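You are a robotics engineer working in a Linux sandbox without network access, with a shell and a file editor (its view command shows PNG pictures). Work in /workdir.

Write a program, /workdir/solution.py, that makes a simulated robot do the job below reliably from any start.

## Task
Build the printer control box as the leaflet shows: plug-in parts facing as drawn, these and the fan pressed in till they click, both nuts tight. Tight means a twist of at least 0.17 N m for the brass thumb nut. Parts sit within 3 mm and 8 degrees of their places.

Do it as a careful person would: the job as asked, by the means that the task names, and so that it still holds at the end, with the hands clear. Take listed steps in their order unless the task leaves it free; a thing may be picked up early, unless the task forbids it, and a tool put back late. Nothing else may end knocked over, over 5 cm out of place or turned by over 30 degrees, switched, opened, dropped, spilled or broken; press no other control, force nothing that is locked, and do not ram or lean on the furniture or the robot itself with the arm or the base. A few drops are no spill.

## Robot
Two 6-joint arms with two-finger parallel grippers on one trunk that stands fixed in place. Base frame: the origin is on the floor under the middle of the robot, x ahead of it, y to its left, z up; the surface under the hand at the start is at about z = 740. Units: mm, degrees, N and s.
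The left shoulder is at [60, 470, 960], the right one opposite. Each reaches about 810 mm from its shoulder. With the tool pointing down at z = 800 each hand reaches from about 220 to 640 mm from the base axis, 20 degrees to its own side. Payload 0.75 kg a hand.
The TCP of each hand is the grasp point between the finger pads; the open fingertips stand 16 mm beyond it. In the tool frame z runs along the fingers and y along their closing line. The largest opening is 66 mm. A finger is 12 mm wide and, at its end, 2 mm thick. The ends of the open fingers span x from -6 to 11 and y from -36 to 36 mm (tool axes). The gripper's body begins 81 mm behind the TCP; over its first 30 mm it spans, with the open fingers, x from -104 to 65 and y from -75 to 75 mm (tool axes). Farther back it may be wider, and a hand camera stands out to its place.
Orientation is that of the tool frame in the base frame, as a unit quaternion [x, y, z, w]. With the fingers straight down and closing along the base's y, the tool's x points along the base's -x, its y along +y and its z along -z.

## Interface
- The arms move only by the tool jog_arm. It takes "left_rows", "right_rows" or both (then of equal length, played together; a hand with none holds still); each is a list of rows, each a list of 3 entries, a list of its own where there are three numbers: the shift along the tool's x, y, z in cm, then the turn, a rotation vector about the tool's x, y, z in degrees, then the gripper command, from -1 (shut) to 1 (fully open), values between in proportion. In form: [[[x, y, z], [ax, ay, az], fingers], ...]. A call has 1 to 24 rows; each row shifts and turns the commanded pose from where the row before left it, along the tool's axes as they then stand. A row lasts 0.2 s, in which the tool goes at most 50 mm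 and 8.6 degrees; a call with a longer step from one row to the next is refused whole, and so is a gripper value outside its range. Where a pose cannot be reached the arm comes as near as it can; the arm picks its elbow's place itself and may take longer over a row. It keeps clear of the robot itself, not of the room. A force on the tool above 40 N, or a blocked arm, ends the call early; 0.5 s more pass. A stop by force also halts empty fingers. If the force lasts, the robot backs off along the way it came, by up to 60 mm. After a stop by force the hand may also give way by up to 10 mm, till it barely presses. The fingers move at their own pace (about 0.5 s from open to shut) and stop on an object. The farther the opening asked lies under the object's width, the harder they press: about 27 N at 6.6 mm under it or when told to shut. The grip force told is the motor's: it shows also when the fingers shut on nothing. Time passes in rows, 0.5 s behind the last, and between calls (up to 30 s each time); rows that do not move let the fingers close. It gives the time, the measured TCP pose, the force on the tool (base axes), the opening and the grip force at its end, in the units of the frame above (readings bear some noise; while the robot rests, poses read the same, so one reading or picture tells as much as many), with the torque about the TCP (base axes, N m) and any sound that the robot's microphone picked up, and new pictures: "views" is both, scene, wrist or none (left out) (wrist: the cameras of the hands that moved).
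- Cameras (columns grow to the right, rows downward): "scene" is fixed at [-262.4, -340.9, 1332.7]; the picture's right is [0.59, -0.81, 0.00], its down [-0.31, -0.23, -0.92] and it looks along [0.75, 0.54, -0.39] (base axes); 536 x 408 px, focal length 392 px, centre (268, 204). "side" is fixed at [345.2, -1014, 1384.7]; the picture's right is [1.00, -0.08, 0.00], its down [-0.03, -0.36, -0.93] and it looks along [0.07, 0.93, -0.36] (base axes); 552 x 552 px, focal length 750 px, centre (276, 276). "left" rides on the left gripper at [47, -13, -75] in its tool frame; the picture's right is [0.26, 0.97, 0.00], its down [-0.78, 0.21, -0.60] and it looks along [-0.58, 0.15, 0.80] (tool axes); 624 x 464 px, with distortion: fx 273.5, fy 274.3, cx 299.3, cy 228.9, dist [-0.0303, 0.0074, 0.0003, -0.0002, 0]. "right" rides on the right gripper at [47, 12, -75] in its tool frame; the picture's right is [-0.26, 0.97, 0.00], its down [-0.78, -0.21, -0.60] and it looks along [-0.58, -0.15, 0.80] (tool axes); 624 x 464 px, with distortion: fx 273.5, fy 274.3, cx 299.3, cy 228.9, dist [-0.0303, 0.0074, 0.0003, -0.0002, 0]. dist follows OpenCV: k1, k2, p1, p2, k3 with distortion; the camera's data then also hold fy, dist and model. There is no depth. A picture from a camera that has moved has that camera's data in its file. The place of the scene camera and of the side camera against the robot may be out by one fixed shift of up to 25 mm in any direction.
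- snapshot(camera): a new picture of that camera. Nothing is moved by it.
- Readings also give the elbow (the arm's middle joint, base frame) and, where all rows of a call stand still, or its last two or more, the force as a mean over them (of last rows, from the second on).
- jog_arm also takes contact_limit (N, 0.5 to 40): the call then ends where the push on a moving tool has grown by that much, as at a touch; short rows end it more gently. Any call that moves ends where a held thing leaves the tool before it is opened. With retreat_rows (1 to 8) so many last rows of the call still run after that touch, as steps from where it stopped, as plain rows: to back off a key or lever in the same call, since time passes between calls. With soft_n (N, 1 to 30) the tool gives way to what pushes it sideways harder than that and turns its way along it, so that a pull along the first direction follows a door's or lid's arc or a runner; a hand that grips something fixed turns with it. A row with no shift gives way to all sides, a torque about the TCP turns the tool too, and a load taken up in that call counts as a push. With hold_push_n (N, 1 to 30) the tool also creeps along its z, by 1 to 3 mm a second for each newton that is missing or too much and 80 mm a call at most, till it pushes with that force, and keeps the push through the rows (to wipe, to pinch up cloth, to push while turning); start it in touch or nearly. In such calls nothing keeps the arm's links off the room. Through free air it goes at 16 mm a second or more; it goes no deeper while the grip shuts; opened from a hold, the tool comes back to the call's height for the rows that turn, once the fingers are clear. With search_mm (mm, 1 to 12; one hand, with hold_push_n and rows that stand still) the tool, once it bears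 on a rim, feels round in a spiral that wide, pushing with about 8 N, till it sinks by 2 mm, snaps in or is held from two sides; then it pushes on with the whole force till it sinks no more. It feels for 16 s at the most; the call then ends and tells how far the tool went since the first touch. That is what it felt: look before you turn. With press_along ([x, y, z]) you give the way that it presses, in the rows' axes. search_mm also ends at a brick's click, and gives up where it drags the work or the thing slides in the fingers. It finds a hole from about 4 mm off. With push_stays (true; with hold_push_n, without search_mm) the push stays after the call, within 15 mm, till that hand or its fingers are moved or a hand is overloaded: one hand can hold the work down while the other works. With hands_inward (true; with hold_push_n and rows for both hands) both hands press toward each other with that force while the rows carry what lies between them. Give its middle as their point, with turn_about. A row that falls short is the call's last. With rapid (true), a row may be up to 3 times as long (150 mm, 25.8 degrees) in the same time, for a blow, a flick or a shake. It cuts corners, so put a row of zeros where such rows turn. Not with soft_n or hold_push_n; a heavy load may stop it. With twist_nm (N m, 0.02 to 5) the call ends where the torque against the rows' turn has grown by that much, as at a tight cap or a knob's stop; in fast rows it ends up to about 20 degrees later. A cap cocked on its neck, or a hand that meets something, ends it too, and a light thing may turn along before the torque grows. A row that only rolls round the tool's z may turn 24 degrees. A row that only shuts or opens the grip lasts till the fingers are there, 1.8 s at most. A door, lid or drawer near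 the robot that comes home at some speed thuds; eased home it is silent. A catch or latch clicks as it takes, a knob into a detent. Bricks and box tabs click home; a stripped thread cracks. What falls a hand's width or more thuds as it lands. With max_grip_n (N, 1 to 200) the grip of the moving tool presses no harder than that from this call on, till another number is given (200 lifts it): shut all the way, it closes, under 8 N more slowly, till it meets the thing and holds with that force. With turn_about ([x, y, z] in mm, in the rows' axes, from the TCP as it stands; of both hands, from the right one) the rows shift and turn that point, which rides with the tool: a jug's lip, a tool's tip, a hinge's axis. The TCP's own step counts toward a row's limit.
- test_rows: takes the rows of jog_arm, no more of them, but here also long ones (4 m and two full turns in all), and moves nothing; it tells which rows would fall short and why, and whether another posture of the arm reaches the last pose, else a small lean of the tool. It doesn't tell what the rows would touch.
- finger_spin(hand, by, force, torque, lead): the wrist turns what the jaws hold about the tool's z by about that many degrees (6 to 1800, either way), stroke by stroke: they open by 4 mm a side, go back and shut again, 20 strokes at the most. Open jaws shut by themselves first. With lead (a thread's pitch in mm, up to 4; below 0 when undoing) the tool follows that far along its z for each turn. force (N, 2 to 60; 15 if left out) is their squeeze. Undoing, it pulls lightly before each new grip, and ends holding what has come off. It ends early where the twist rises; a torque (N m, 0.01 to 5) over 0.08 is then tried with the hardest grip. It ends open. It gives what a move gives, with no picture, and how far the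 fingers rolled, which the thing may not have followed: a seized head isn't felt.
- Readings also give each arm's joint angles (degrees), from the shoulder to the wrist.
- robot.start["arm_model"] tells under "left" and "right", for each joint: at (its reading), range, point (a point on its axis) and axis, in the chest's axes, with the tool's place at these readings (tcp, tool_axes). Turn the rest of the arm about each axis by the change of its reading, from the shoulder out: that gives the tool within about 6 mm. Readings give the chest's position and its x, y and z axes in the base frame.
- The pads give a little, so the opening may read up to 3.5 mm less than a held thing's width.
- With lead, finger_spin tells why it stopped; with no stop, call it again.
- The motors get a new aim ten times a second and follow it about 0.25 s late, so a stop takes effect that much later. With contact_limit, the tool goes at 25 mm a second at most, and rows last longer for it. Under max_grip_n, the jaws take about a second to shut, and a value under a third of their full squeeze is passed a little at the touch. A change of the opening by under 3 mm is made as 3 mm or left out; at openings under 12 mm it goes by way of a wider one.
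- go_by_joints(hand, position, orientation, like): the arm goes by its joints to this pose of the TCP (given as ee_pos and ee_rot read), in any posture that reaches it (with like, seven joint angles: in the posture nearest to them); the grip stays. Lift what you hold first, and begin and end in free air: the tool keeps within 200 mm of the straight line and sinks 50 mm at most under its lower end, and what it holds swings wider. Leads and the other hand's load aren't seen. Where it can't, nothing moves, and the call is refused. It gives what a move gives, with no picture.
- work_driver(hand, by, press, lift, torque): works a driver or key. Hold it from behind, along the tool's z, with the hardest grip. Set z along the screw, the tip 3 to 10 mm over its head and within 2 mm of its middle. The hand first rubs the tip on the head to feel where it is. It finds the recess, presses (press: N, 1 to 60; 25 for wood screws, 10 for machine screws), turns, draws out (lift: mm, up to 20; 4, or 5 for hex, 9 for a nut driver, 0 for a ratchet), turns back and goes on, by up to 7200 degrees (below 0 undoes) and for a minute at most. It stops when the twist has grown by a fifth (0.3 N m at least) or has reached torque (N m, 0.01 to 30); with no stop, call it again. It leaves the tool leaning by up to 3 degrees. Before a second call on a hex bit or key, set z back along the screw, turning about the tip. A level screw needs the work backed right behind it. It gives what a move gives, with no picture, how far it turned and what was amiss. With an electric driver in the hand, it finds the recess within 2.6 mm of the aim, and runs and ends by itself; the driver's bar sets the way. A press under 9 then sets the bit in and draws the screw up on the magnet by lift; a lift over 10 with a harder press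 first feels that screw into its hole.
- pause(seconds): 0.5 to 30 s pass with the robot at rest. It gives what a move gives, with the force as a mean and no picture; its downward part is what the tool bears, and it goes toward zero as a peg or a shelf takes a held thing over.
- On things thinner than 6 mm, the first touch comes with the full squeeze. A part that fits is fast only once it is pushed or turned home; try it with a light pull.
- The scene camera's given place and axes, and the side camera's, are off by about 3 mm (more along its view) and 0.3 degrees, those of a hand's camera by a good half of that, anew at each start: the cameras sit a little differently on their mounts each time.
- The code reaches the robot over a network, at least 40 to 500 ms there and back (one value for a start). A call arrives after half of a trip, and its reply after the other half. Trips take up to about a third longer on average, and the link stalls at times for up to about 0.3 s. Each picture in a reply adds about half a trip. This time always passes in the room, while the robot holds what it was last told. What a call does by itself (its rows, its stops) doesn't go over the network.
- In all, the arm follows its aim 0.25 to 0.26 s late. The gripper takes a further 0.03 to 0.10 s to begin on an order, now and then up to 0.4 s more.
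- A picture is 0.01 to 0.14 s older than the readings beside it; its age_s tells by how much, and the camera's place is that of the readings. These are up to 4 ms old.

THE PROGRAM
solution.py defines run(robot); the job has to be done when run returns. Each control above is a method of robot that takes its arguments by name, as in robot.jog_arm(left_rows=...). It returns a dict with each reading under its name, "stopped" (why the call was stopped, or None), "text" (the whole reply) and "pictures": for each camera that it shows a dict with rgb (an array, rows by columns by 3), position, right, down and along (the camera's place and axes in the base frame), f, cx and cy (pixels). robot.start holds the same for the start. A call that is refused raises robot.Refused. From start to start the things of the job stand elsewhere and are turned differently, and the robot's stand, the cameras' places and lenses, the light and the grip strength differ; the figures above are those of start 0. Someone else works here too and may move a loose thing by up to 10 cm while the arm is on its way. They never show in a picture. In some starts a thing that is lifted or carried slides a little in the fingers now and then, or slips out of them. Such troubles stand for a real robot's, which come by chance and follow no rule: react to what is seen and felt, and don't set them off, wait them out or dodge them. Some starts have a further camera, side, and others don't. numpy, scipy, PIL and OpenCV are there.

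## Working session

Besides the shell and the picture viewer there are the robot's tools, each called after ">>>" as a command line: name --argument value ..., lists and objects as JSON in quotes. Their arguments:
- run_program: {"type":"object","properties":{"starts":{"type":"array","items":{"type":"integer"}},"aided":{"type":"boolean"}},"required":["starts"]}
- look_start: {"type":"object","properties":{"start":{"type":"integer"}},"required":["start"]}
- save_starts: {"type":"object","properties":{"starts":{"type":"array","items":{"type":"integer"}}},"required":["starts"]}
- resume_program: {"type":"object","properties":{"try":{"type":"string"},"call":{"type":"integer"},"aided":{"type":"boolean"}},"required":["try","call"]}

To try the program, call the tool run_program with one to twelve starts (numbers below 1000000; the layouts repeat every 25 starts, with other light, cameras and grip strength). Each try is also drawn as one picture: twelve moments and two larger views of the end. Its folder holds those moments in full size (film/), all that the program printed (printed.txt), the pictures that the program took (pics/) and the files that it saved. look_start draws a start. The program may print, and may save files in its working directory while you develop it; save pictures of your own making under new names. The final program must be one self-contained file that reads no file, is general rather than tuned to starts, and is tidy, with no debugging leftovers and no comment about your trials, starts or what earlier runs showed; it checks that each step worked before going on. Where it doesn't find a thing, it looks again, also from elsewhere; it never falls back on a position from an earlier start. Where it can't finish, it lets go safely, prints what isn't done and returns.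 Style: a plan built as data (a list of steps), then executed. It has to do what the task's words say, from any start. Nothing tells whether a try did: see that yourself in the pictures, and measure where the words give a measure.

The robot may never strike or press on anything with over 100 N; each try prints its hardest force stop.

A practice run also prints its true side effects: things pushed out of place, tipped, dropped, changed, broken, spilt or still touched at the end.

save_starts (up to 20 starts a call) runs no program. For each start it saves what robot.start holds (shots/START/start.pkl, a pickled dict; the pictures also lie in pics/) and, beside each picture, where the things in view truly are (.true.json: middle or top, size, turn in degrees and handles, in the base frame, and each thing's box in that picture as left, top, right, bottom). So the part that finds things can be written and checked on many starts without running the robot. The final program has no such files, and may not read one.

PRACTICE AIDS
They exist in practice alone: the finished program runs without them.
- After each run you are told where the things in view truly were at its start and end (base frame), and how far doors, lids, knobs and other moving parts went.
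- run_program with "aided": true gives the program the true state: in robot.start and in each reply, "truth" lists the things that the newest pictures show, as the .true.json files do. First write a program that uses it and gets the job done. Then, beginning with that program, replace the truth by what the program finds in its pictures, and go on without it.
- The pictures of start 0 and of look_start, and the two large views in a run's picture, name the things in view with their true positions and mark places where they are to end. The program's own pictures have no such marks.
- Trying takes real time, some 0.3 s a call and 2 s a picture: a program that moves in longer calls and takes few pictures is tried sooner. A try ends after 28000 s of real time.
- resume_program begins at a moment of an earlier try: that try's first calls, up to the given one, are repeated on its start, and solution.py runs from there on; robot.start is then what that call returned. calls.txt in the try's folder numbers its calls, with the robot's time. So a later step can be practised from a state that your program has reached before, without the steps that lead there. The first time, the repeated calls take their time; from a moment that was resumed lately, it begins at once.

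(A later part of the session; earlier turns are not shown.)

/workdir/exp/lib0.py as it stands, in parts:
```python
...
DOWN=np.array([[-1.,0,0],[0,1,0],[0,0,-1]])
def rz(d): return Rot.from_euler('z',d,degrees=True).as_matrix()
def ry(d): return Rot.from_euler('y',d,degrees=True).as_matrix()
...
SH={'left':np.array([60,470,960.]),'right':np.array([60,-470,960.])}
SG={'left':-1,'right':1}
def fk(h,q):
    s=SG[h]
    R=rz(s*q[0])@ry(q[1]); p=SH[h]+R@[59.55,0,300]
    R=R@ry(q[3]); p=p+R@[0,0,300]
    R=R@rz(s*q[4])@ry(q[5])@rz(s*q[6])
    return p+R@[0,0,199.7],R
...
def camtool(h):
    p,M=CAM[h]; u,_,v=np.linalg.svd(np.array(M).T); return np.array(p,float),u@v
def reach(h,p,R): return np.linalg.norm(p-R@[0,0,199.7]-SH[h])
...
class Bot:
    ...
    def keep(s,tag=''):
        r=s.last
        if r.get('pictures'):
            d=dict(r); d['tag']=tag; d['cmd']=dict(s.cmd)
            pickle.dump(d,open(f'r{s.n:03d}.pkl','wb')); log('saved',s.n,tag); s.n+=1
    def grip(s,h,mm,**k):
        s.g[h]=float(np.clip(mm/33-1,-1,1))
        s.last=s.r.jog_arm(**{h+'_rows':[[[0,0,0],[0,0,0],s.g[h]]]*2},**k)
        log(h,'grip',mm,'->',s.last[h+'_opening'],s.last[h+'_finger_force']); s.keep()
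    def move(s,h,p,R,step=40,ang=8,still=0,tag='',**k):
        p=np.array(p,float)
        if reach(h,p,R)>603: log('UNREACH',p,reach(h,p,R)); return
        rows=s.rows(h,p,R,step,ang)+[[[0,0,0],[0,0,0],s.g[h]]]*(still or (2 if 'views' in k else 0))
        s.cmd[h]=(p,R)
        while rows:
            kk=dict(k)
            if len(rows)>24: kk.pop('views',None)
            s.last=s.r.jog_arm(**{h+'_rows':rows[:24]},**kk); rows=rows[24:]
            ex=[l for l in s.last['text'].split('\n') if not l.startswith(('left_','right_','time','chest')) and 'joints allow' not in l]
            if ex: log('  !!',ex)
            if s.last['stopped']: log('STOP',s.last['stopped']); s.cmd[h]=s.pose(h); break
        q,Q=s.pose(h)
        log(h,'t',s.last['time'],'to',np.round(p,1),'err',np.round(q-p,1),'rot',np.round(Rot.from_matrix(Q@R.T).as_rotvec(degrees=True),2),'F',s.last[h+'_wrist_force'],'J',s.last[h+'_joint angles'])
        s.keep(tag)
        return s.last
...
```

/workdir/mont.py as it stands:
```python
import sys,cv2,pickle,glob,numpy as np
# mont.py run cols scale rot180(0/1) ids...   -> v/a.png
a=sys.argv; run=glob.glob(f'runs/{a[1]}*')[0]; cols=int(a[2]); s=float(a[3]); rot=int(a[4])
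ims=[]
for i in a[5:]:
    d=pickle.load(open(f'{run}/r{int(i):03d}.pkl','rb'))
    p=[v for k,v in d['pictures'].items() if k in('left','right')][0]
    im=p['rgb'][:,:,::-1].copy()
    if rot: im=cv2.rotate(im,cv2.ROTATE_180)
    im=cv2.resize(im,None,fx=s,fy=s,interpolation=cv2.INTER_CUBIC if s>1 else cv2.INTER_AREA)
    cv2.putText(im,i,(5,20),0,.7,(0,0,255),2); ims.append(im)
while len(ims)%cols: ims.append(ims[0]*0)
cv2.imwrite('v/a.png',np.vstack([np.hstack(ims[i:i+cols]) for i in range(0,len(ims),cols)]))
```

View /workdir/v/a.png

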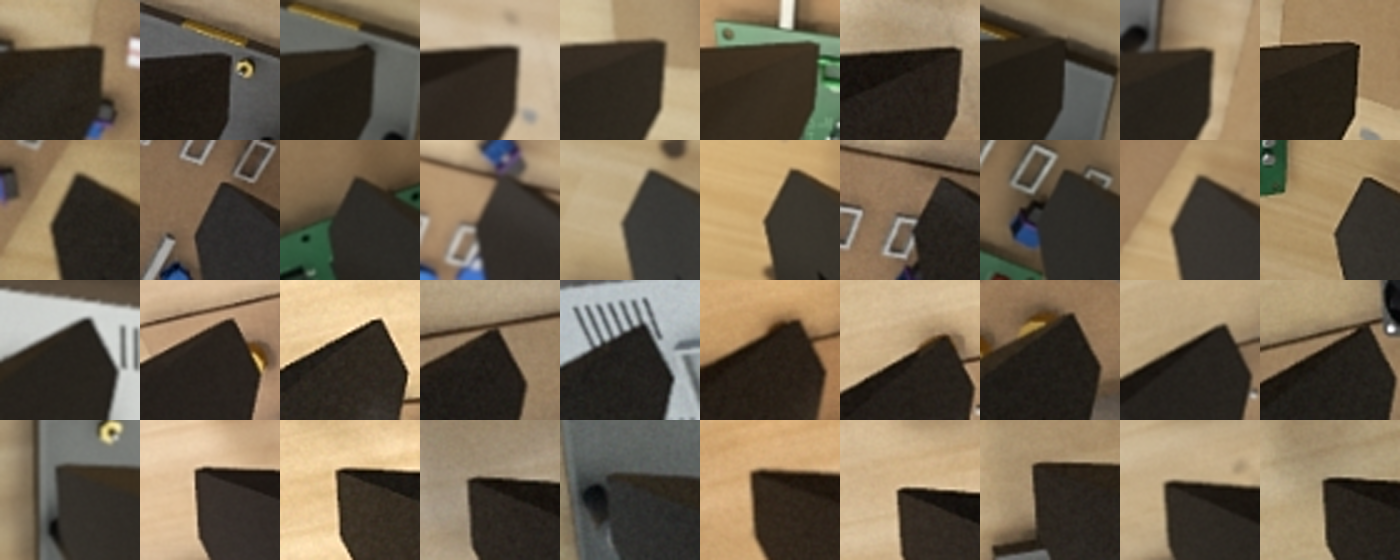

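```bash
cd /workdir; sed -i "s/and 'joints allow' not in l\]/and 'joints allow' not in l and 'stops so far' not in l]/" exp/lib0.py; cat >> exp/lib0.py <<'E'
def ik(h,p,R):
    s=SG[h]; w=np.array(p)-R[:,2]*199.7-SH[h]
    a=np.degrees(np.arctan2(w[1],w[0])); r=np.hypot(w[0],w[1]); d=np.hypot(r,w[2]); U=np.hypot(59.55,300); off=np.degrees(np.arctan2(59.55,300))
    e=np.arccos(np.clip((d*d-U*U-300**2)/(2*U*300),-1,1))
    q1=np.degrees(np.arctan2(r,w[2])-np.arctan2(300*np.sin(e),U+300*np.cos(e)))-off; q3=np.degrees(e)+off
    M=(rz(a)@ry(q1+q3)).T@R
    z=Rot.from_matrix(M).as_euler('ZYZ',degrees=True)
    return np.array([s*a,q1,0,q3,s*z[0],z[1],s*z[2]])
E
cat > exp/e2.py <<'E'
def run(robot):
    b=Bot(robot)
    b.move('right',[420,-480,900],rz(-30)@ry(25)@DOWN)
    b.move('left',[420,470,1000],DOWN)
    b.move('left',[480,600,880],rz(-20)@ry(25)@DOWN)
    for h in('left','right'):
        for g in(66,50,35,20,10,0): b.grip(h,g,views='wrist')
        b.grip(h,30)
    b.grip('right',66)
    # 12.. : the left gripper seen by the right camera
    b.move('left',[400,400,1000],DOWN)
    b.move('right',[380,-300,950],DOWN)
    b.move('right',[350,-60,900],rz(75)@ry(-35)@DOWN)
    for yaw in(-15,30,75,120,-60,-105):
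        b.move('left',[390,70,880],rz(yaw)@DOWN); b.last=dict(b.last,**robot.snapshot(camera='right')); b.keep('fing')
    b.move('right',[300,-250,1000],DOWN)
    # fine moves
    h='left'; D=[]
    p=np.array([450.,160,860]); b.move(h,p,DOWN,still=3)
    for ax in range(3):
        for sg in[1]*6+[-1]*12+[1]*6:
            p[ax]+=sg*(1 if ax<2 else 2)
            b.move(h,p,DOWN); D.append((p.copy(),{k:v for k,v in b.last.items() if k not in('pictures','text','truth')}))
    pickle.dump(D,open('fine.pkl','wb'))
    b.grip(h,66)
    b.move(h,[458,243,850],DOWN,views='wrist')
    b.move(h,[458,243,790],DOWN,views='wrist',step=10)
    b.grip(h,0,views='wrist')
    for x in(450,440,430):
        b.move(h,[x,243,790],DOWN,step=3,views='wrist')
    b.grip(h,66,views='wrist')
    b.move(h,[440,243,880],DOWN,views='wrist')
E
cat exp/lib0.py exp/e2.py > solution.py
```

```text
(no output)
```

>>> run_program --starts '[0]' --aided true

```text
start 0: the program ran to its end; ended at 122 s after 116 calls; force stops 0; side effects: none; picture: runs/004_start0/film.png
truly, at the start (base frame, mm): main board middle [474.0, 407.0, 767.0], turned -100.0 degrees; case hood middle [473.0, -165.0, 769.0], turned -109.0 degrees; motor driver middle [432.0, 511.0, 756.0], turned -63.0 degrees; motor driver middle [377.0, 510.0, 756.0], turned -111.0 degrees; motor driver middle [323.0, 507.0, 750.0], turned -168.0 degrees; motor driver middle [431.0, 299.0, 756.0], turned -3.0 degrees; red blade fuse middle [394.0, 324.0, 751.0], turned -92.0 degrees; blue blade fuse middle [324.0, 449.0, 743.0], turned -165.0 degrees; green terminal plug middle [481.0, 25.0, 754.0], turned 69.0 degrees; orange terminal plug middle [450.0, 2.0, 754.0], turned -110.0 degrees; radio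 module middle [357.0, 324.0, 762.0], turned -100.0 degrees; case fan middle [362.0, -82.0, 758.0], turned -95.0 degrees; brass thumb nut middle [357.0, -137.0, 755.0], turned -95.0 degrees; brass thumb nut middle [352.0, -183.0, 755.0], turned -95.0 degrees; hood board middle [428.0, -85.0, 747.0], turned -95.0 degrees; control case middle [458.0, 160.0, 769.0], turned -90.0 degrees
truly, at the end (base frame, mm): main board middle [474.0, 407.0, 767.0], turned -100.0 degrees; case hood middle [473.0, -165.0, 769.0], turned -109.0 degrees; motor driver middle [432.0, 511.0, 756.0], turned -63.0 degrees; motor driver middle [377.0, 510.0, 756.0], turned -111.0 degrees; motor driver middle [323.0, 507.0, 750.0], turned -168.0 degrees; motor driver middle [431.0, 299.0, 756.0], turned -3.0 degrees; red blade fuse middle [394.0, 324.0, 751.0], turned -92.0 degrees; blue blade fuse middle [324.0, 449.0, 743.0], turned -165.0 degrees; green terminal plug middle [481.0, 25.0, 754.0], turned 69.0 degrees; orange terminal plug middle [450.0, 2.0, 754.0], turned -110.0 degrees; radio module middle [357.0, 324.0, 762.0], turned -100.0 degrees; case fan middle [362.0, -82.0, 758.0], turned -95.0 degrees; brass thumb nut middle [357.0, -137.0, 755.0], turned -95.0 degrees; brass thumb nut middle [352.0, -183.0, 755.0], turned -95.0 degrees; control case middle [448.0, 164.0, 769.0], turned -84.0 degrees; module board middle [435.0, 414.0, 748.0], turned -100.0 degrees
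```

```bash
cd /workdir; grep -n 'grip\|!!\|UNRE' runs/004*/log.txt | cut -c1-250; tail -18 runs/004*/log.txt | grep -v saved| cut -c1-200; python3 mont.py 004 4 0.75 1 0 3 5 9 12 13 14 15 16 17 19 23
```

```text
4:left grip 66 -> 66.1 0.0
6:left grip 50 -> 50.1 0.0
8:left grip 35 -> 35.0 0.0
10:left grip 20 -> 19.9 0.1
12:left grip 10 -> 10.1 0.0
14:left grip 0 -> 0.0 20.9
16:left grip 30 -> 30.0 0.0
17:right grip 66 -> 66.1 0.1
19:right grip 50 -> 50.1 0.0
21:right grip 35 -> 35.0 0.0
23:right grip 20 -> 19.9 0.1
25:right grip 10 -> 10.1 0.0
27:right grip 0 -> 0.0 21.4
29:right grip 30 -> 30.0 0.0
30:right grip 66 -> 66.1 0.1
120:left grip 66 -> 66.1 0.0
125:left grip 0 -> 11.5 26.4
133:left grip 66 -> 66.1 0.0
left t 107.1 to [450. 160. 860.] err [-1.6  2.7 -9.1] rot [ 0.92  0.92 -0.23] F [-5.4, 3.6, -1.8] J [38.4, 35.8, 0.0, 77.3, -0.2, 68.2, 38.3]
left grip 66 -> 66.1 0.0
left t 109.8 to [458. 243. 850.] err [ -1.1   0.6 -13.2] rot [ 1.03  1.6  -0.23] F [9.7, -6.8, -1.4] J [29.8, 30.7, 0.0, 89.5, -0.1, 61.7, 29.6]
left t 112.0 to [458. 243. 790.] err [ 3.4 -1.8  6.7] rot [-0.23 -0.46 -0.23] F [1.6, -2.1, 3.0] J [29.7, 34.4, 0.0, 92.0, -0.1, 53.2, 29.5]
left grip 0 -> 11.5 26.4
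left t 115.0 to [450. 243. 790.] err [10.7 -0.9  5.2] rot [-0.69 -1.26 -0.34] F [14.2, -5.7, 8.2] J [29.6, 33.9, 0.0, 93.2, 0.0, 51.5, 29.3]
left t 116.8 to [440. 243. 790.] err [11.4  1.   4.5] rot [-0.57 -1.15  0.11] F [15.1, -4.7, 5.7] J [30.0, 32.7, 0.0, 95.6, -0.1, 50.4, 30.2]
left t 118.6 to [430. 243. 790.] err [10.3  2.3  3.6] rot [-0.34 -1.03  0.34] F [13.6, -4.6, 6.7] J [30.6, 31.5, 0.0, 98.2, -0.2, 49.3, 31.0]
left grip 66 -> 66.1 0.0
left t 121.6 to [440. 243. 880.] err [ -4.2   2.8 -16.1] rot [ 1.37  1.83 -0.46] F [-0.9, 0.1, -4.6] J [30.9, 25.2, 0.0, 93.2, -0.2, 64.0, 30.6]
```

View /workdir/v/a.png

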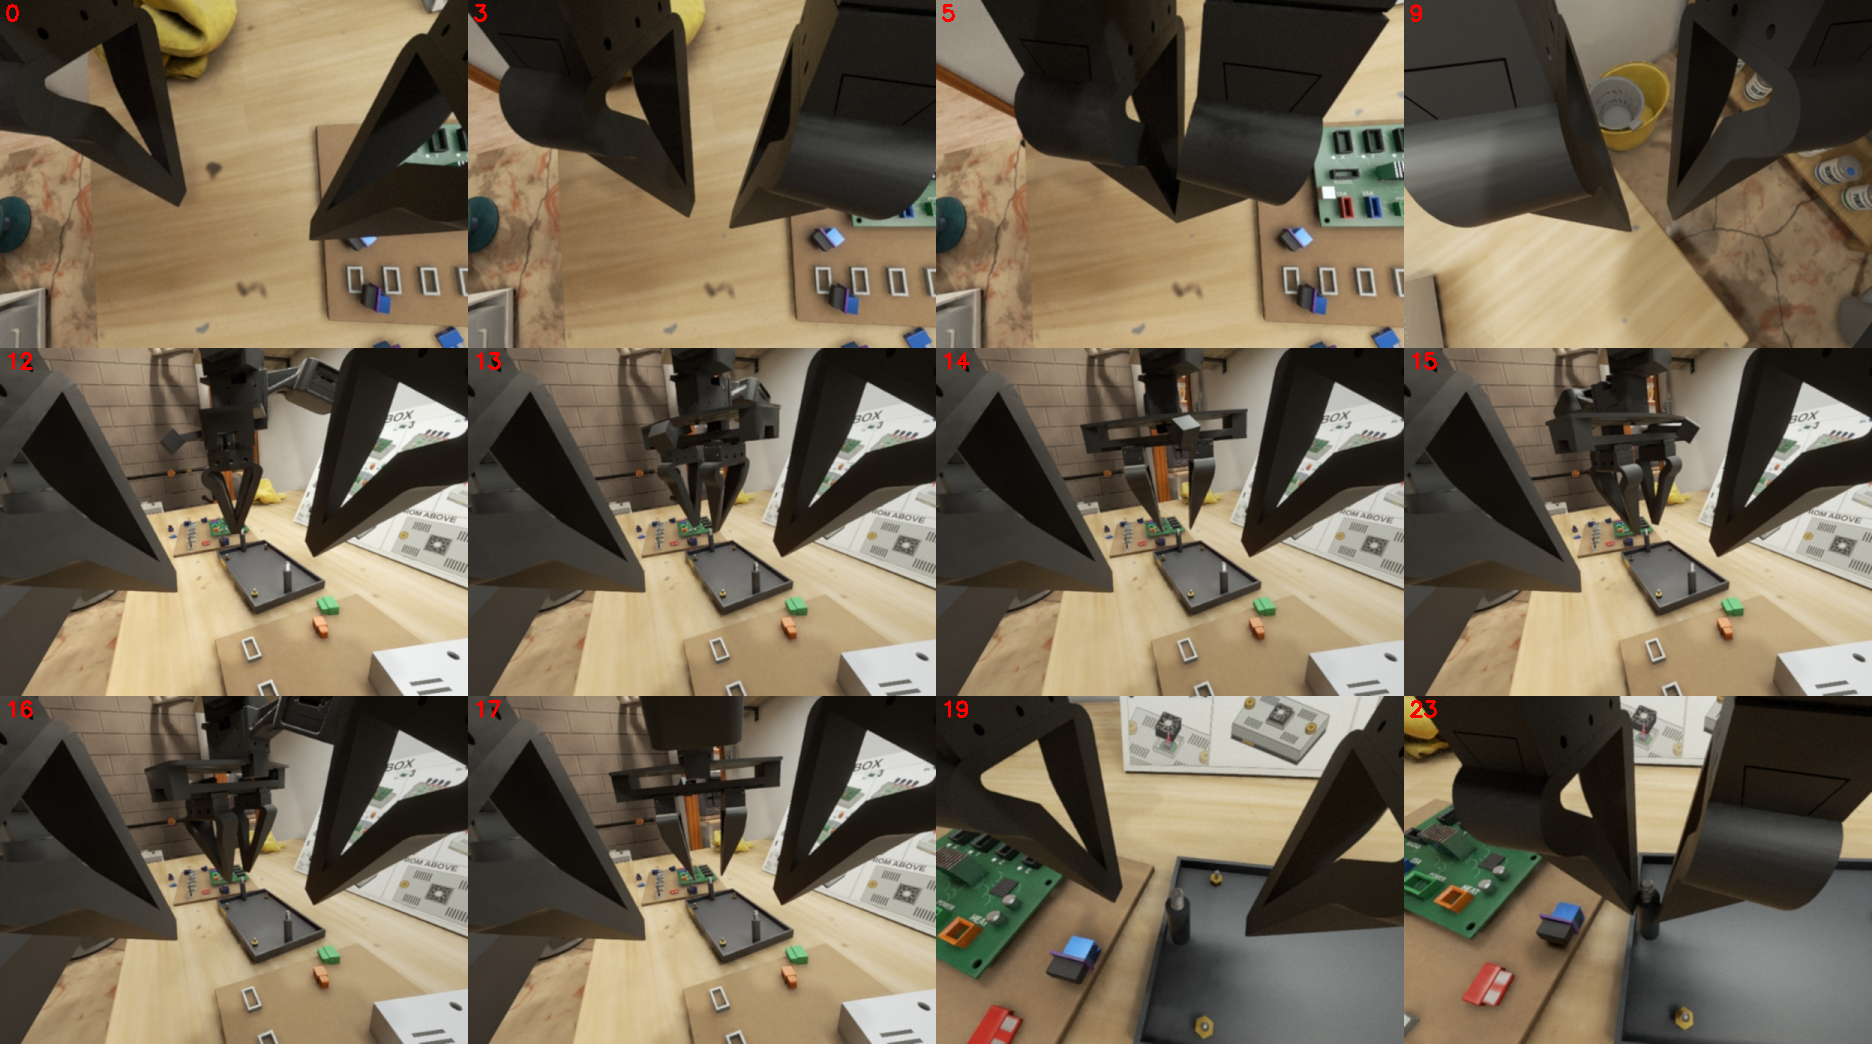

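```bash
cd /workdir
python3 - <<'E'
import os; os.chdir('/tmp')
exec(open('/workdir/exp/lib0.py').read())
np.set_printoptions(suppress=True,linewidth=200)
D=pickle.load(open('/workdir/runs/004_start0/fine.pkl','rb'))
for p,r in D[::2]:
    q=ik('left',p,DOWN)
    print(r['time'],p,np.round(np.array(r['left_ee_pos'])-[450,160,860],1),'cmd',np.round(q[[0,1,3,5]],2),'meas',np.array(r['left_joint angles'])[[0,1,3,4,5,6]],r['left_wrist_force'])
E
```

```text
53.2 [451. 160. 860.] [ -2.4   1.1 -15.1] cmd [38.41 34.96 76.98 68.07] meas [38.7 36.9 76.6 -0.3 68.7 38.3] [3.3, -4.0, -2.8]
54.7 [453. 160. 860.] [ -0.3   3.  -14.3] cmd [38.27 35.26 76.44 68.31] meas [38.4 36.9 76.5 -0.4 68.7 38.3] [-2.8, 2.0, -3.5]
56.3 [455. 160. 860.] [  2.4   3.  -12. ] cmd [38.13 35.56 75.89 68.55] meas [38.2 36.8 76.1 -0.3 68.8 38. ] [-5.0, 3.3, -3.0]
57.8 [455. 160. 860.] [  3.8   2.9 -10.3] cmd [38.13 35.56 75.89 68.55] meas [38.  36.8 75.7 -0.2 68.9 37.9] [-1.8, 0.8, -3.0]
59.4 [453. 160. 860.] [  3.9   2.8 -10.2] cmd [38.27 35.26 76.44 68.31] meas [38.  36.8 75.7 -0.2 68.9 37.9] [4.1, -3.1, -1.0]
60.9 [451. 160. 860.] [  2.    2.2 -11.2] cmd [38.41 34.96 76.98 68.07] meas [38.2 36.8 76.  -0.2 68.9 38. ] [8.6, -6.0, 0.5]
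62.4 [449. 160. 860.] [ -0.7   3.6 -14.6] cmd [38.55 34.66 77.51 67.83] meas [38.3 36.8 76.7 -0.2 68.6 38.1] [10.2, -7.2, -0.8]
63.9 [447. 160. 860.] [ -3.    3.5 -16. ] cmd [38.7  34.36 78.04 67.6 ] meas [38.5 36.7 77.1 -0.2 68.4 38.2] [10.4, -7.6, -1.8]
65.4 [445. 160. 860.] [ -4.2   3.4 -16.4] cmd [38.84 34.07 78.56 67.37] meas [38.6 36.5 77.6 -0.2 68.1 38.4] [9.1, -9.0, -1.7]
66.9 [445. 160. 860.] [ -5.7   3.3 -15.8] cmd [38.84 34.07 78.56 67.37] meas [38.7 36.2 77.9 -0.2 68.  38.5] [7.7, -6.4, -2.5]
68.4 [447. 160. 860.] [ -5.7   3.2 -15.4] cmd [38.7  34.36 78.04 67.6 ] meas [38.7 36.2 77.9 -0.2 68.  38.5] [1.3, -1.6, -3.4]
70.0 [449. 160. 860.] [ -5.3   2.6 -14.3] cmd [38.55 34.66 77.51 67.83] meas [38.7 36.2 77.8 -0.2 68.  38.5] [-3.3, 2.5, -3.7]
71.5 [450. 161. 860.] [ -3.1   3.4 -12.8] cmd [38.39 34.69 77.45 67.86] meas [38.5 36.1 77.5 -0.2 68.1 38.3] [-0.2, 0.4, -2.8]
73.0 [450. 163. 860.] [ -2.    4.1 -12.5] cmd [38.21 34.46 77.87 67.67] meas [38.3 36.1 77.5 -0.2 68.1 38.2] [3.0, -3.1, -2.4]
74.5 [450. 165. 860.] [ -1.3   5.8 -12.2] cmd [38.03 34.22 78.29 67.49] meas [38.1 36.1 77.5 -0.2 68.1 38. ] [7.6, -6.2, -0.7]
76.0 [450. 165. 860.] [ -0.4   6.8 -12.1] cmd [38.03 34.22 78.29 67.49] meas [38.  36.  77.6 -0.2 68.  37.8] [4.5, -3.9, -1.9]
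77.5 [450. 163. 860.] [ -0.5   6.8 -11.9] cmd [38.21 34.46 77.87 67.67] meas [38.  36.  77.6 -0.2 68.  37.8] [1.4, -0.1, -2.3]
79.0 [450. 161. 860.] [ -0.2   5.6 -10.8] cmd [38.39 34.69 77.45 67.86] meas [38.1 36.  77.4 -0.2 68.2 37.8] [-4.5, 3.4, -1.9]
80.5 [450. 159. 860.] [-0.6  3.6 -9.4] cmd [38.57 34.93 77.03 68.04] meas [38.3 35.9 77.2 -0.2 68.3 38.1] [-1.4, 3.2, -2.6]
82.0 [450. 157. 860.] [-0.7  1.4 -7.5] cmd [38.75 35.16 76.6  68.23] meas [38.5 35.9 76.8 -0.2 68.5 38.3] [-4.3, 4.3, -2.4]
83.6 [450. 155. 860.] [ 0.3 -1.8 -4. ] cmd [38.93 35.41 76.17 68.42] meas [38.7 35.9 76.1 -0.2 68.8 38.5] [-6.8, 6.2, -1.6]
85.1 [450. 155. 860.] [ 1.2 -3.5 -2.1] cmd [38.93 35.41 76.17 68.42] meas [38.8 35.9 75.6 -0.2 69.  38.6] [-1.5, 1.8, 0.4]
86.6 [450. 157. 860.] [ 1.1 -3.4 -2.3] cmd [38.75 35.16 76.6  68.23] meas [38.8 36.  75.7 -0.2 69.  38.6] [3.8, -3.0, 0.8]
88.1 [450. 159. 860.] [ 1.  -2.2 -4. ] cmd [38.57 34.93 77.03 68.04] meas [38.7 36.  76.  -0.2 68.8 38.5] [5.3, -5.3, 1.7]
89.6 [450. 160. 862.] [ 1.5 -0.6 -4.4] cmd [38.48 34.65 77.11 68.24] meas [38.5 35.9 76.1 -0.2 68.8 38.4] [4.5, -3.8, 0.1]
91.1 [450. 160. 866.] [ 0.5  0.2 -4.4] cmd [38.48 34.35 76.82 68.82] meas [38.5 35.9 76.1 -0.2 69.1 38.3] [3.8, -3.8, -1.0]
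92.6 [450. 160. 870.] [-0.8  1.6 -4. ] cmd [38.48 34.06 76.53 69.41] meas [38.5 35.9 76.2 -0.2 69.7 38.3] [1.6, -0.9, -3.2]
94.2 [450. 160. 870.] [-1.5  2.3 -3.5] cmd [38.48 34.06 76.53 69.41] meas [38.5 35.8 76.1 -0.2 70.  38.3] [2.1, -3.0, -1.6]
95.7 [450. 160. 866.] [-0.7  1.8 -3.4] cmd [38.48 34.35 76.82 68.82] meas [38.5 35.8 76.1 -0.2 69.7 38.3] [4.0, -2.8, -0.9]
97.2 [450. 160. 862.] [ 0.9  0.3 -3.5] cmd [38.48 34.65 77.11 68.24] meas [38.5 35.8 76.2 -0.2 69.  38.3] [5.5, -5.1, 1.1]
98.8 [450. 160. 858.] [ 1.5 -0.3 -4.5] cmd [38.48 34.96 77.38 67.66] meas [38.5 35.8 76.4 -0.2 68.4 38.3] [4.8, -3.8, 1.3]
100.3 [450. 160. 854.] [ 1.3 -0.2 -6.3] cmd [38.48 35.28 77.64 67.08] meas [38.5 35.8 76.7 -0.2 67.9 38.3] [4.0, -4.4, 1.5]
101.8 [450. 160. 850.] [ 0.8  0.3 -9.3] cmd [38.48 35.6  77.89 66.51] meas [38.5 35.8 77.3 -0.2 67.2 38.3] [3.6, -3.0, 2.1]
103.3 [450. 160. 850.] [  1.3  -0.1 -10.1] cmd [38.48 35.6  77.89 66.51] meas [38.5 35.8 77.5 -0.2 66.8 38.3] [3.1, -2.4, 1.9]
104.8 [450. 160. 854.] [  0.    1.5 -10.3] cmd [38.48 35.28 77.64 67.08] meas [38.4 35.8 77.5 -0.2 67.3 38.3] [-4.4, 2.8, -0.6]
106.4 [450. 160. 858.] [ -1.3   2.6 -10. ] cmd [38.48 34.96 77.38 67.66] meas [38.4 35.8 77.5 -0.2 67.8 38.3] [-3.7, 3.0, -1.3]
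```

```bash
cd /workdir
python3 - <<'E'
import json,glob,collections,pickle
A={}
for s in range(12):
    T={}
    for f in sorted(glob.glob(f'shots/{s}/pics/*.true.json')):
        for t in json.load(open(f))['things']: T[(t['name'],tuple(t['centre']))]=t
    A[s]=list(T.values())
pickle.dump(A,open('truth0.pkl','wb'))
names=sorted({t['name'] for s in A for t in A[s]})
for n in names:
    print(n,[[t['tilt'] for t in A[s] if t['name']==n] for s in A])
    c=[t['centre'] for s in A for t in A[s] if t['name']==n]
    print('    x',min(a[0] for a in c),max(a[0] for a in c),'y',min(a[1] for a in c),max(a[1] for a in c))
E
cat > exp/e3.py <<'E'
def run(robot):
    b=Bot(robot)
    A=pickle.load(open('/workdir/truth0.pkl','rb'))
    key=robot.start['truth'][0]['centre']
    T=[v for v in A.values() if any(t['centre']==key for t in v)][0]
    b.move('right',[300,-300,1000],DOWN)
    for h in('left','right'):
        b.move(h,[400,300*-SG[h],900],DOWN)
        flip=1
        for t in T:
            c=np.array(t['centre']); n=t['name']
            if (c[1]>50)!=(h=='left'): continue
            big=t['size'][0]>100
            if n in('hood board','module board'): V=[(0,0,230),(60,0,200)]
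            elif big: V=[(-90,0,160),(-45,-10,170),(0,15,150),(0,-22,170),(45,-10,170),(90,0,160),(150,-15,170)]
            else: V=[(-80,0,125),(0,-15,125),(80,0,125),(160,-10,125)]
            az=np.degrees(np.arctan2(c[1]-SH[h][1],c[0]-60)); flip=-flip
            for yaw,lean,d in V[::flip]:
                pc,Rc=camtool(h); dd=np.array([0,-.45,1]); dd/=np.linalg.norm(dd)
                for ex in range(0,40,3):
                    R=rz(az)@ry(lean-ex)@rz(yaw)@DOWN; p=c-R@(pc+Rc@dd*d)
                    if reach(h,p,R)<595: break
                p[2]=max(p[2],845 if n in('control case','case hood') else 812)
                q=b.cmd[h][0]
                if np.linalg.norm(q[:2]-p[:2])>60: b.move(h,[q[0],q[1],860],b.cmd[h][1]); b.move(h,[p[0],p[1],860],R)
                b.move(h,p,R,views='wrist',tag=n)
        q=b.cmd[h][0]; b.move(h,[q[0],q[1],880],b.cmd[h][1])
        b.move(h,[330,400*-SG[h],1000],rz(az)@DOWN)
E
cat exp/lib0.py exp/e3.py > solution.py
```

```text
blue blade fuse [[90], [], [90], [90], [90], [90], [90], [90], [115], [90], [90], [90]]
    x 324.0 556.0 y 196.0 449.0
brass thumb nut [[0, 0], [0, 0], [0, 0], [15, 0], [0, 4], [49, 0], [90, 0], [0, 0], [0, 0], [40, 0], [0, 0], [0, 0]]
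    x 352.0 596.0 y -327.0 -11.0
case fan [[0], [0], [0], [17], [0], [19], [0], [14], [0], [14], [0], [0]]
    x 357.0 487.0 y -291.0 -82.0
case hood [[0], [0], [0], [0], [0], [0], [0], [0], [0], [0], [0], [4]]
    x 473.0 589.0 y -260.0 -145.0
control case [[0], [0], [0], [], [0], [0], [0], [], [0], [], [0], []]
    x 458.0 558.0 y 60.0 160.0
green terminal plug [[90], [0], [90], [90], [93], [90], [90], [90], [90], [90], [90], [76]]
    x 397.0 481.0 y -273.0 25.0
hood board [[0], [0], [], [0], [0], [], [], [0], [], [0], [], [0]]
    x 428.0 528.0 y -195.0 -85.0
main board [[0], [6], [6], [6], [0], [0], [0], [0], [0], [6], [0], [0]]
    x 474.0 598.0 y 258.0 442.0
module board [[], [0], [0], [0], [], [0], [0], [0], [0], [0], [0], [0]]
    x 442.0 537.0 y 299.0 375.0
motor driver [[94, 97, 180, 94], [94, 111, 94, 94], [94, 94, 94, 94], [94, 94, 79, 94], [94, 96, 0, 123], [123, 94, 66, 94], [99, 95, 94, 94], [0, 96, 56, 94], [94, 99, 94, 94], [66, 94, 94, 94], [0, 95, 94, 94], [0, 96, 94, 98]]
    x 323.0 581.0 y 177.0 511.0
orange terminal plug [[90], [90], [90], [90], [90], [90], [90], [90], [90], [90], [90], [115]]
    x 327.0 484.0 y -295.0 2.0
radio module [[0], [0], [0], [0], [0], [0], [0], [0], [0], [0], [0], [0]]
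    x 357.0 481.0 y 197.0 324.0
red blade fuse [[90], [90], [117], [90], [90], [90], [90], [90], [90], [90], [90], [90]]
    x 351.0 584.0 y 200.0 411.0
```

>>> run_program --starts '[1,6]' --aided true

```text
start 1: the program ran to its end; ended at 216 s after 104 calls; force stops 0; side effects: none; picture: runs/005_start1/film.png
truly, at the start (base frame, mm): main board middle [548.0, 258.0, 766.0], turned -95.0 degrees; case hood middle [528.0, -155.0, 769.0], turned -85.0 degrees; motor driver middle [507.0, 378.0, 756.0], turned -113.0 degrees; motor driver middle [369.0, 386.0, 751.0], turned -178.0 degrees; motor driver middle [385.0, 327.0, 756.0], turned -135.0 degrees; motor driver middle [364.0, 218.0, 750.0], turned -163.0 degrees; red blade fuse middle [462.0, 246.0, 751.0], turned -147.0 degrees; green terminal plug middle [423.0, -99.0, 758.0], turned -89.0 degrees; orange terminal plug middle [480.0, -283.0, 754.0], turned 79.0 degrees; radio module middle [417.0, 213.0, 762.0], turned -90.0 degrees; case fan middle [425.0, -197.0, 758.0], turned -89.0 degrees; brass thumb nut middle [425.0, -252.0, 755.0], turned -89.0 degrees; brass thumb nut middle [527.0, -280.0, 755.0], turned 3.0 degrees; module board middle [478.0, 315.0, 748.0], turned -90.0 degrees; control case middle [508.0, 60.0, 769.0], turned -90.0 degrees; hood board middle [491.0, -193.0, 747.0], turned -89.0 degrees
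truly, at the end (base frame, mm): main board middle [548.0, 258.0, 766.0], turned -95.0 degrees; case hood middle [528.0, -155.0, 769.0], turned -85.0 degrees; motor driver middle [369.0, 386.0, 751.0], turned -178.0 degrees; motor driver middle [385.0, 327.0, 756.0], turned -135.0 degrees; motor driver middle [364.0, 218.0, 750.0], turned -163.0 degrees; red blade fuse middle [462.0, 246.0, 751.0], turned -147.0 degrees; green terminal plug middle [423.0, -99.0, 758.0], turned -89.0 degrees; orange terminal plug middle [480.0, -283.0, 754.0], turned 79.0 degrees; radio module middle [417.0, 213.0, 762.0], turned -90.0 degrees; case fan middle [425.0, -197.0, 758.0], turned -89.0 degrees; brass thumb nut middle [425.0, -252.0, 755.0], turned -89.0 degrees; brass thumb nut middle [527.0, -280.0, 755.0], turned 3.0 degrees; module board middle [478.0, 315.0, 748.0], turned -90.0 degrees; control case middle [508.0, 60.0, 769.0], turned -90.0 degrees; hood board middle [491.0, -193.0, 747.0], turned -89.0 degrees

start 6: the program ran to its end; ended at 252 s after 104 calls; force stops 0; side effects: none; picture: runs/005_start6/film.png
truly, at the start (base frame, mm): main board middle [589.0, 350.0, 767.0], turned -97.0 degrees; case hood middle [564.0, -145.0, 769.0], turned -90.0 degrees; motor driver middle [550.0, 241.0, 751.0], turned -96.0 degrees; motor driver middle [448.0, 342.0, 756.0], turned -177.0 degrees; motor driver middle [451.0, 253.0, 756.0], turned -124.0 degrees; motor driver middle [496.0, 459.0, 756.0], turned -11.0 degrees; red blade fuse middle [509.0, 316.0, 751.0], turned 12.0 degrees; blue blade fuse middle [504.0, 369.0, 751.0], turned 2.0 degrees; green terminal plug middle [438.0, -9.0, 746.0], turned 0.0 degrees; orange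 terminal plug middle [433.0, -53.0, 754.0], turned -144.0 degrees; radio module middle [481.0, 271.0, 762.0], turned -87.0 degrees; case fan middle [462.0, -148.0, 758.0], turned -90.0 degrees; brass thumb nut middle [415.0, -211.0, 752.0], turned -86.0 degrees; brass thumb nut middle [462.0, -249.0, 755.0], turned -90.0 degrees; module board middle [537.0, 375.0, 748.0], turned -87.0 degrees; control case middle [558.0, 110.0, 769.0], turned -90.0 degrees
truly, at the end (base frame, mm): main board middle [589.0, 350.0, 767.0], turned -97.0 degrees; case hood middle [564.0, -145.0, 769.0], turned -90.0 degrees; motor driver middle [550.0, 241.0, 751.0], turned -96.0 degrees; motor driver middle [448.0, 342.0, 756.0], turned -177.0 degrees; motor driver middle [451.0, 253.0, 756.0], turned -124.0 degrees; motor driver middle [496.0, 459.0, 756.0], turned -11.0 degrees; red blade fuse middle [509.0, 316.0, 751.0], turned 12.0 degrees; blue blade fuse middle [504.0, 369.0, 751.0], turned 2.0 degrees; green terminal plug middle [438.0, -9.0, 746.0], turned 0.0 degrees; orange terminal plug middle [433.0, -53.0, 754.0], turned -144.0 degrees; radio module middle [481.0, 271.0, 762.0], turned -87.0 degrees; case fan middle [462.0, -148.0, 758.0], turned -90.0 degrees; brass thumb nut middle [415.0, -211.0, 752.0], turned -86.0 degrees; brass thumb nut middle [462.0, -249.0, 755.0], turned -90.0 degrees; module board middle [537.0, 375.0, 748.0], turned -87.0 degrees; hood board middle [528.0, -145.0, 747.0], turned -90.0 degrees
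```

```bash
cd /workdir; ls -d runs/*; for r in runs/005* runs/006*; do grep saved $r/log.txt | cut -d' ' -f2- | awk '{n=$1;$1="";if($0!=p)printf "%s:%s ",n,$0;p=$0}'; echo; ls -l --time-style=full-iso $r/r000.pkl $r/log.txt | cut -c30-; done
```

```text
runs/002_start0
runs/003_start0
runs/004_start0
runs/005_start1
runs/005_start6
0: main board 7: motor driver 23: red blade fuse 27: radio module 31: module board 33: control case 40: case hood 47: green terminal plug 51: orange terminal plug 55: case fan 59: brass thumb nut 67: hood board 
15 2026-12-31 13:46:30.505345754 +0000 runs/005_start1/log.txt
74 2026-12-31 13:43:34.464547901 +0000 runs/005_start1/r000.pkl
0: main board 7: motor driver 23: red blade fuse 27: blue blade fuse 31: radio module 35: module board 37: control case 44: case hood 51: green terminal plug 55: orange terminal plug 59: case fan 63: brass thumb nut 
66 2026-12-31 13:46:47.053753801 +0000 runs/005_start6/log.txt
72 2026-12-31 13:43:36.091072875 +0000 runs/005_start6/r000.pkl
grep: runs/006*/log.txt: No such file or directory
ls: cannot access 'runs/006*/r000.pkl': No such file or directory
ls: cannot access 'runs/006*/log.txt': No such file or directory
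```

```bash
cd /workdir
cat > crops.py <<'E'
import sys,cv2,pickle,glob,numpy as np
a=sys.argv; cols=int(a[1]); W=int(a[2]); s=float(a[3]); ims=[]
for spec in a[4:]:
    run,ids=spec.split(':'); run=glob.glob(f'runs/{run}*')[0]
    L=[]
    for x in ids.split(','):
        x=x.split('-'); L+=list(range(int(x[0]),int(x[-1])+1))
    for i in L:
        d=pickle.load(open(f'{run}/r{i:03d}.pkl','rb'))
        p=[v for k,v in d['pictures'].items() if k in('left','right')][0]
        best=(1e9,300,105)
        for t in d['truth']:
            if t['name']==d['tag']:
                v=np.array(t['centre'])-p['position']; z=v@p['along']; u,w=p['cx']+p['f']*(v@p['right'])/z,p['cy']+p['f']*(v@p['down'])/z
                best=min(best,(np.hypot(u-300,w-105),u,w))
        im=cv2.getRectSubPix(p['rgb'][:,:,::-1].copy(),(W,W),(int(best[1])+.5,int(best[2])+.5))
        im=cv2.resize(cv2.rotate(im,cv2.ROTATE_180),None,fx=s,fy=s,interpolation=cv2.INTER_CUBIC)
        cv2.putText(im,str(i),(5,20),0,.6,(0,0,255),2); ims.append(im)
while len(ims)%cols: ims.append(ims[0]*0)
cv2.imwrite('v/a.png',np.vstack([np.hstack(ims[i:i+cols]) for i in range(0,len(ims),cols)]))
E
python3 crops.py 6 100 3 005_start6:7-34,51-58
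```

```text
(no output)
```

View /workdir/v/a.png

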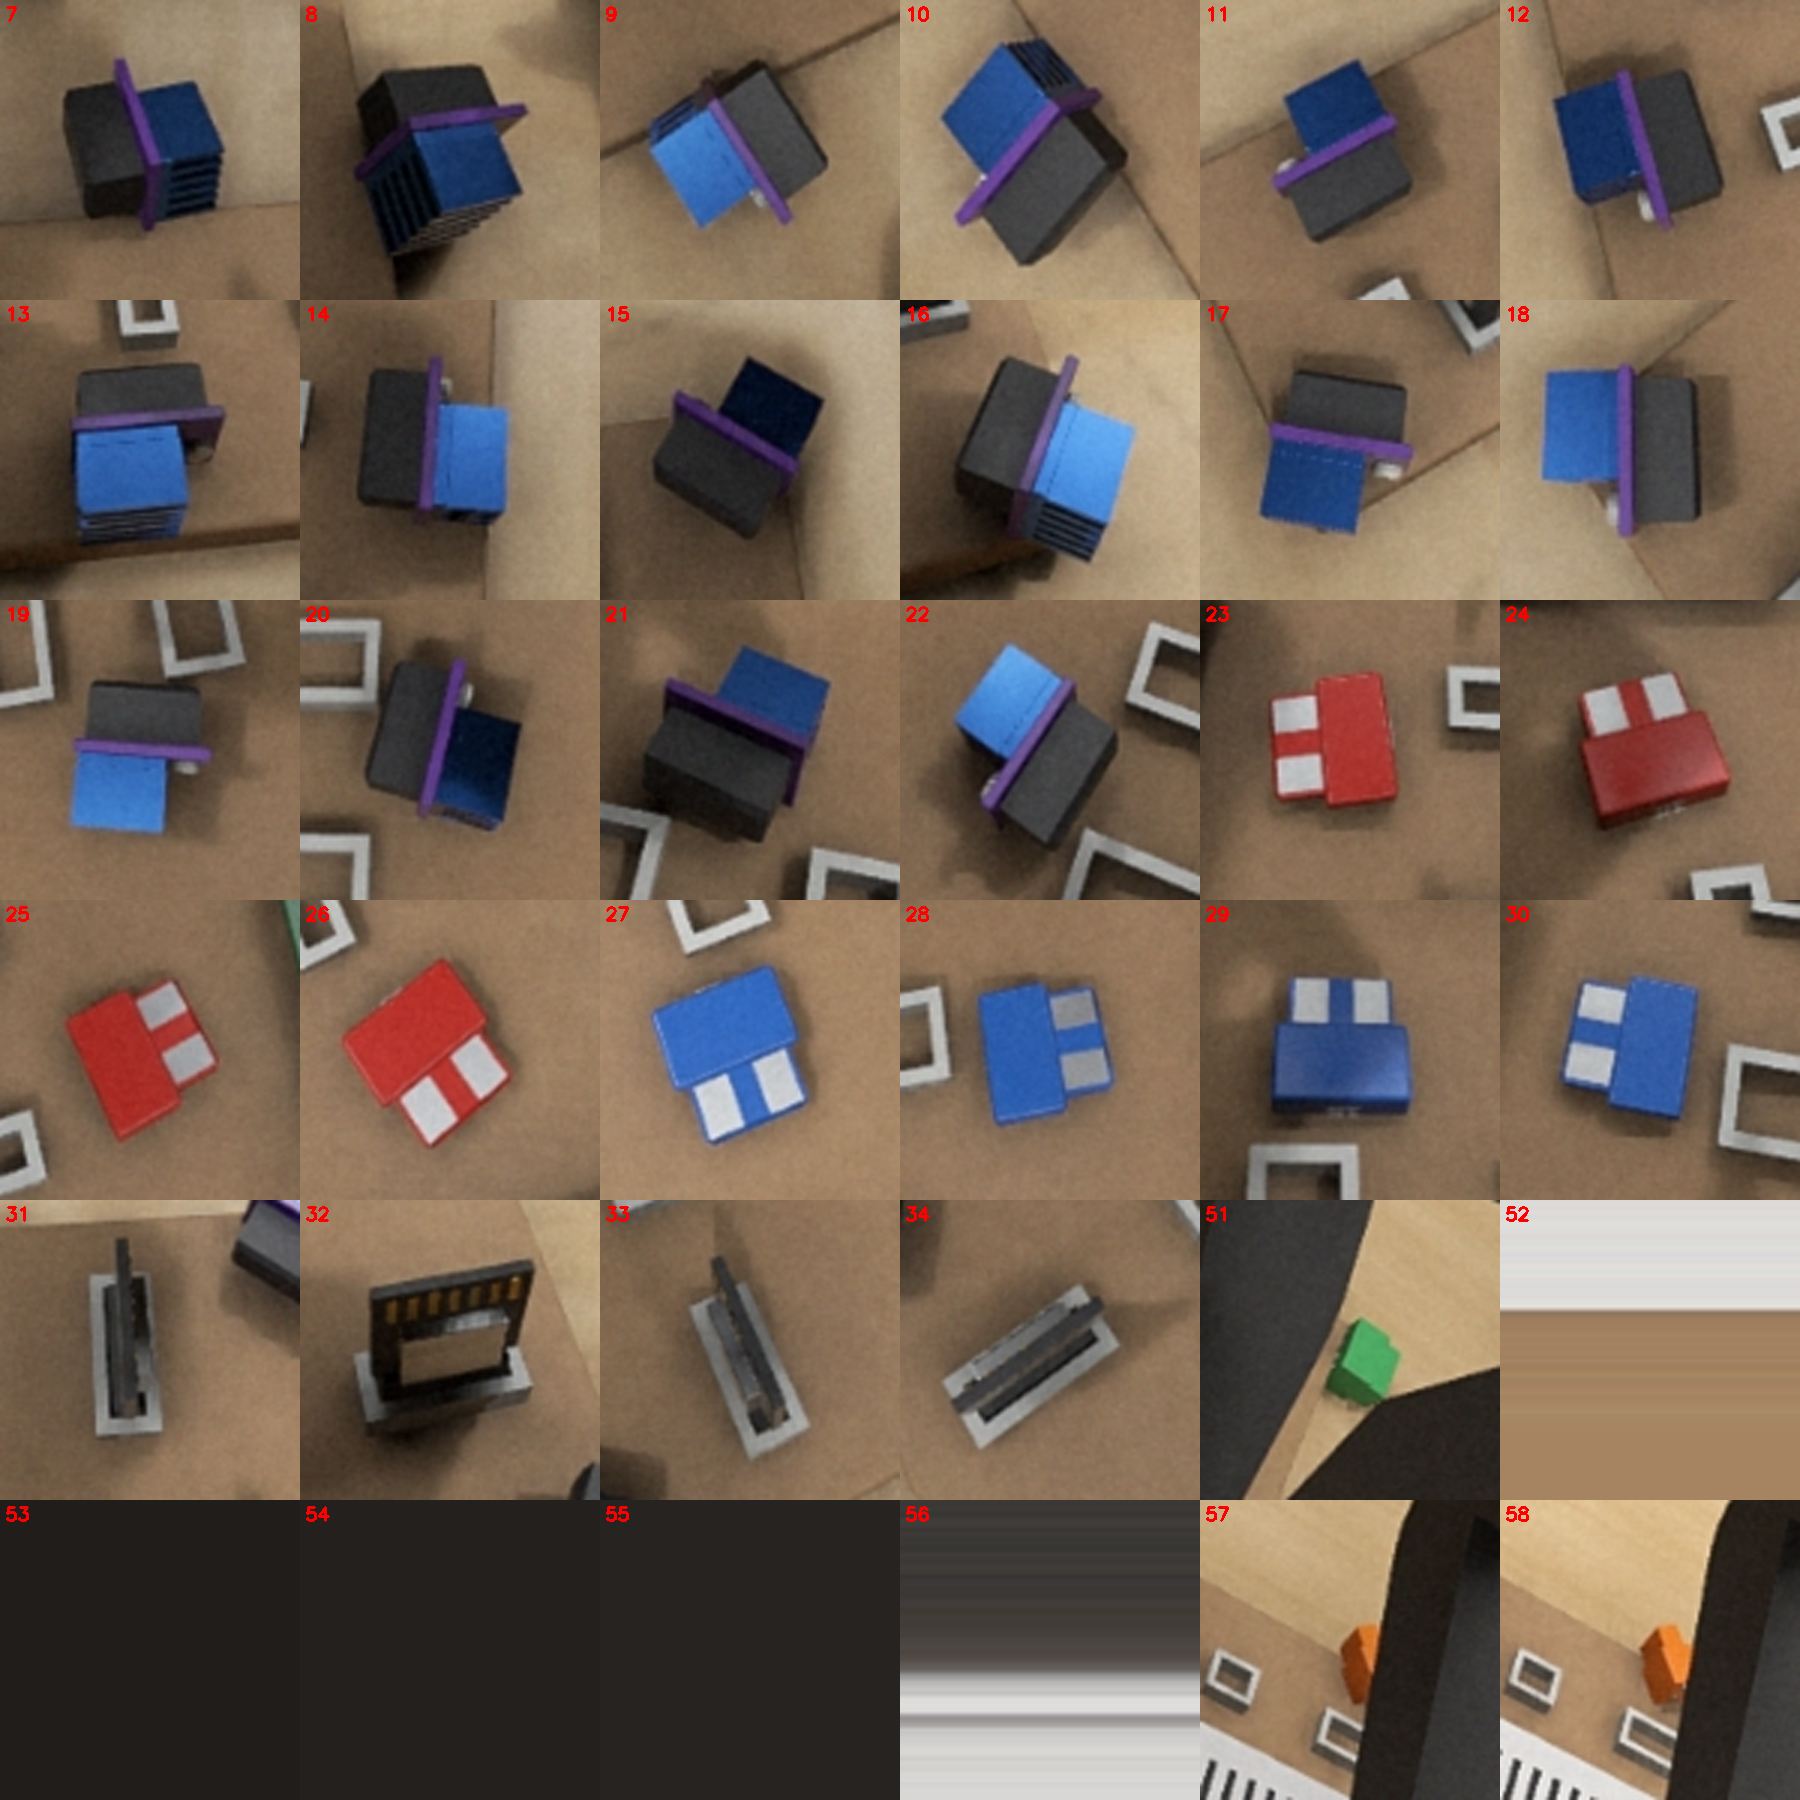

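```bash
cd /workdir; grep -m1 '!!' runs/005_start6/log.txt; grep -m1 STOP runs/003_start0/log.txt; python3 - <<'E'
import os; os.chdir('/tmp')
exec(open('/workdir/exp/lib0.py').read())
np.set_printoptions(suppress=True,linewidth=200,precision=3)
D=pickle.load(open('/workdir/runs/004_start0/fine.pkl','rb'))
I=[0,1,3,4,5,6]
E=[];T=[]
for p,r in D:
    c=ik('left',p,DOWN); q=np.array(r['left_joint angles'])
    p0,R0=fk('left',q); J=[]
    for i in I:
        d=np.zeros(7); d[i]=.01; p1,R1=fk('left',q+d)
        J.append(np.r_[(p1-p0)/1000,Rot.from_matrix(R1@R0.T).as_rotvec()]/np.radians(.01))
    T.append(np.array(J)@np.r_[r['left_wrist_force'],r['left_ft_torque']]); E.append((c-q)[I])
E=np.array(E);T=np.array(T)
for j in range(6):
    a,b=np.polyfit(E[:,j],T[:,j],1); print(j,'Nm/deg',round(a,3),'zero at',round(-b/a,2),'res',np.std(T[:,j]-a*E[:,j]-b).round(3),'err range',E[:,j].min().round(2),E[:,j].max().round(2))
E
```

```text
  !! ['right hand out of reach, approached as far as the arm can: row 20 (row 20: joint 6 at its end (1 is at the shoulder); short by 7.0 mm and 6.0 degrees)']
STOP stopped in row 7 (left hand): the force on the tool passed its limit at 46 N (the readings are from after the stop); the commanded pose is now the measured one
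0 Nm/deg -1.133 zero at 0.07 res 0.254 err range -0.29 0.38
1 Nm/deg -0.195 zero at 0.11 res 1.096 err range -2.48 -0.04
2 Nm/deg -4.33 zero at 0.34 res 0.973 err range -0.36 1.24
3 Nm/deg 1.015 zero at 0.22 res 0.118 err range 0.2 0.4
4 Nm/deg 3.024 zero at -0.32 res 0.874 err range -0.9 -0.0
5 Nm/deg -0.09 zero at 0.19 res 0.021 err range -0.03 0.59
```

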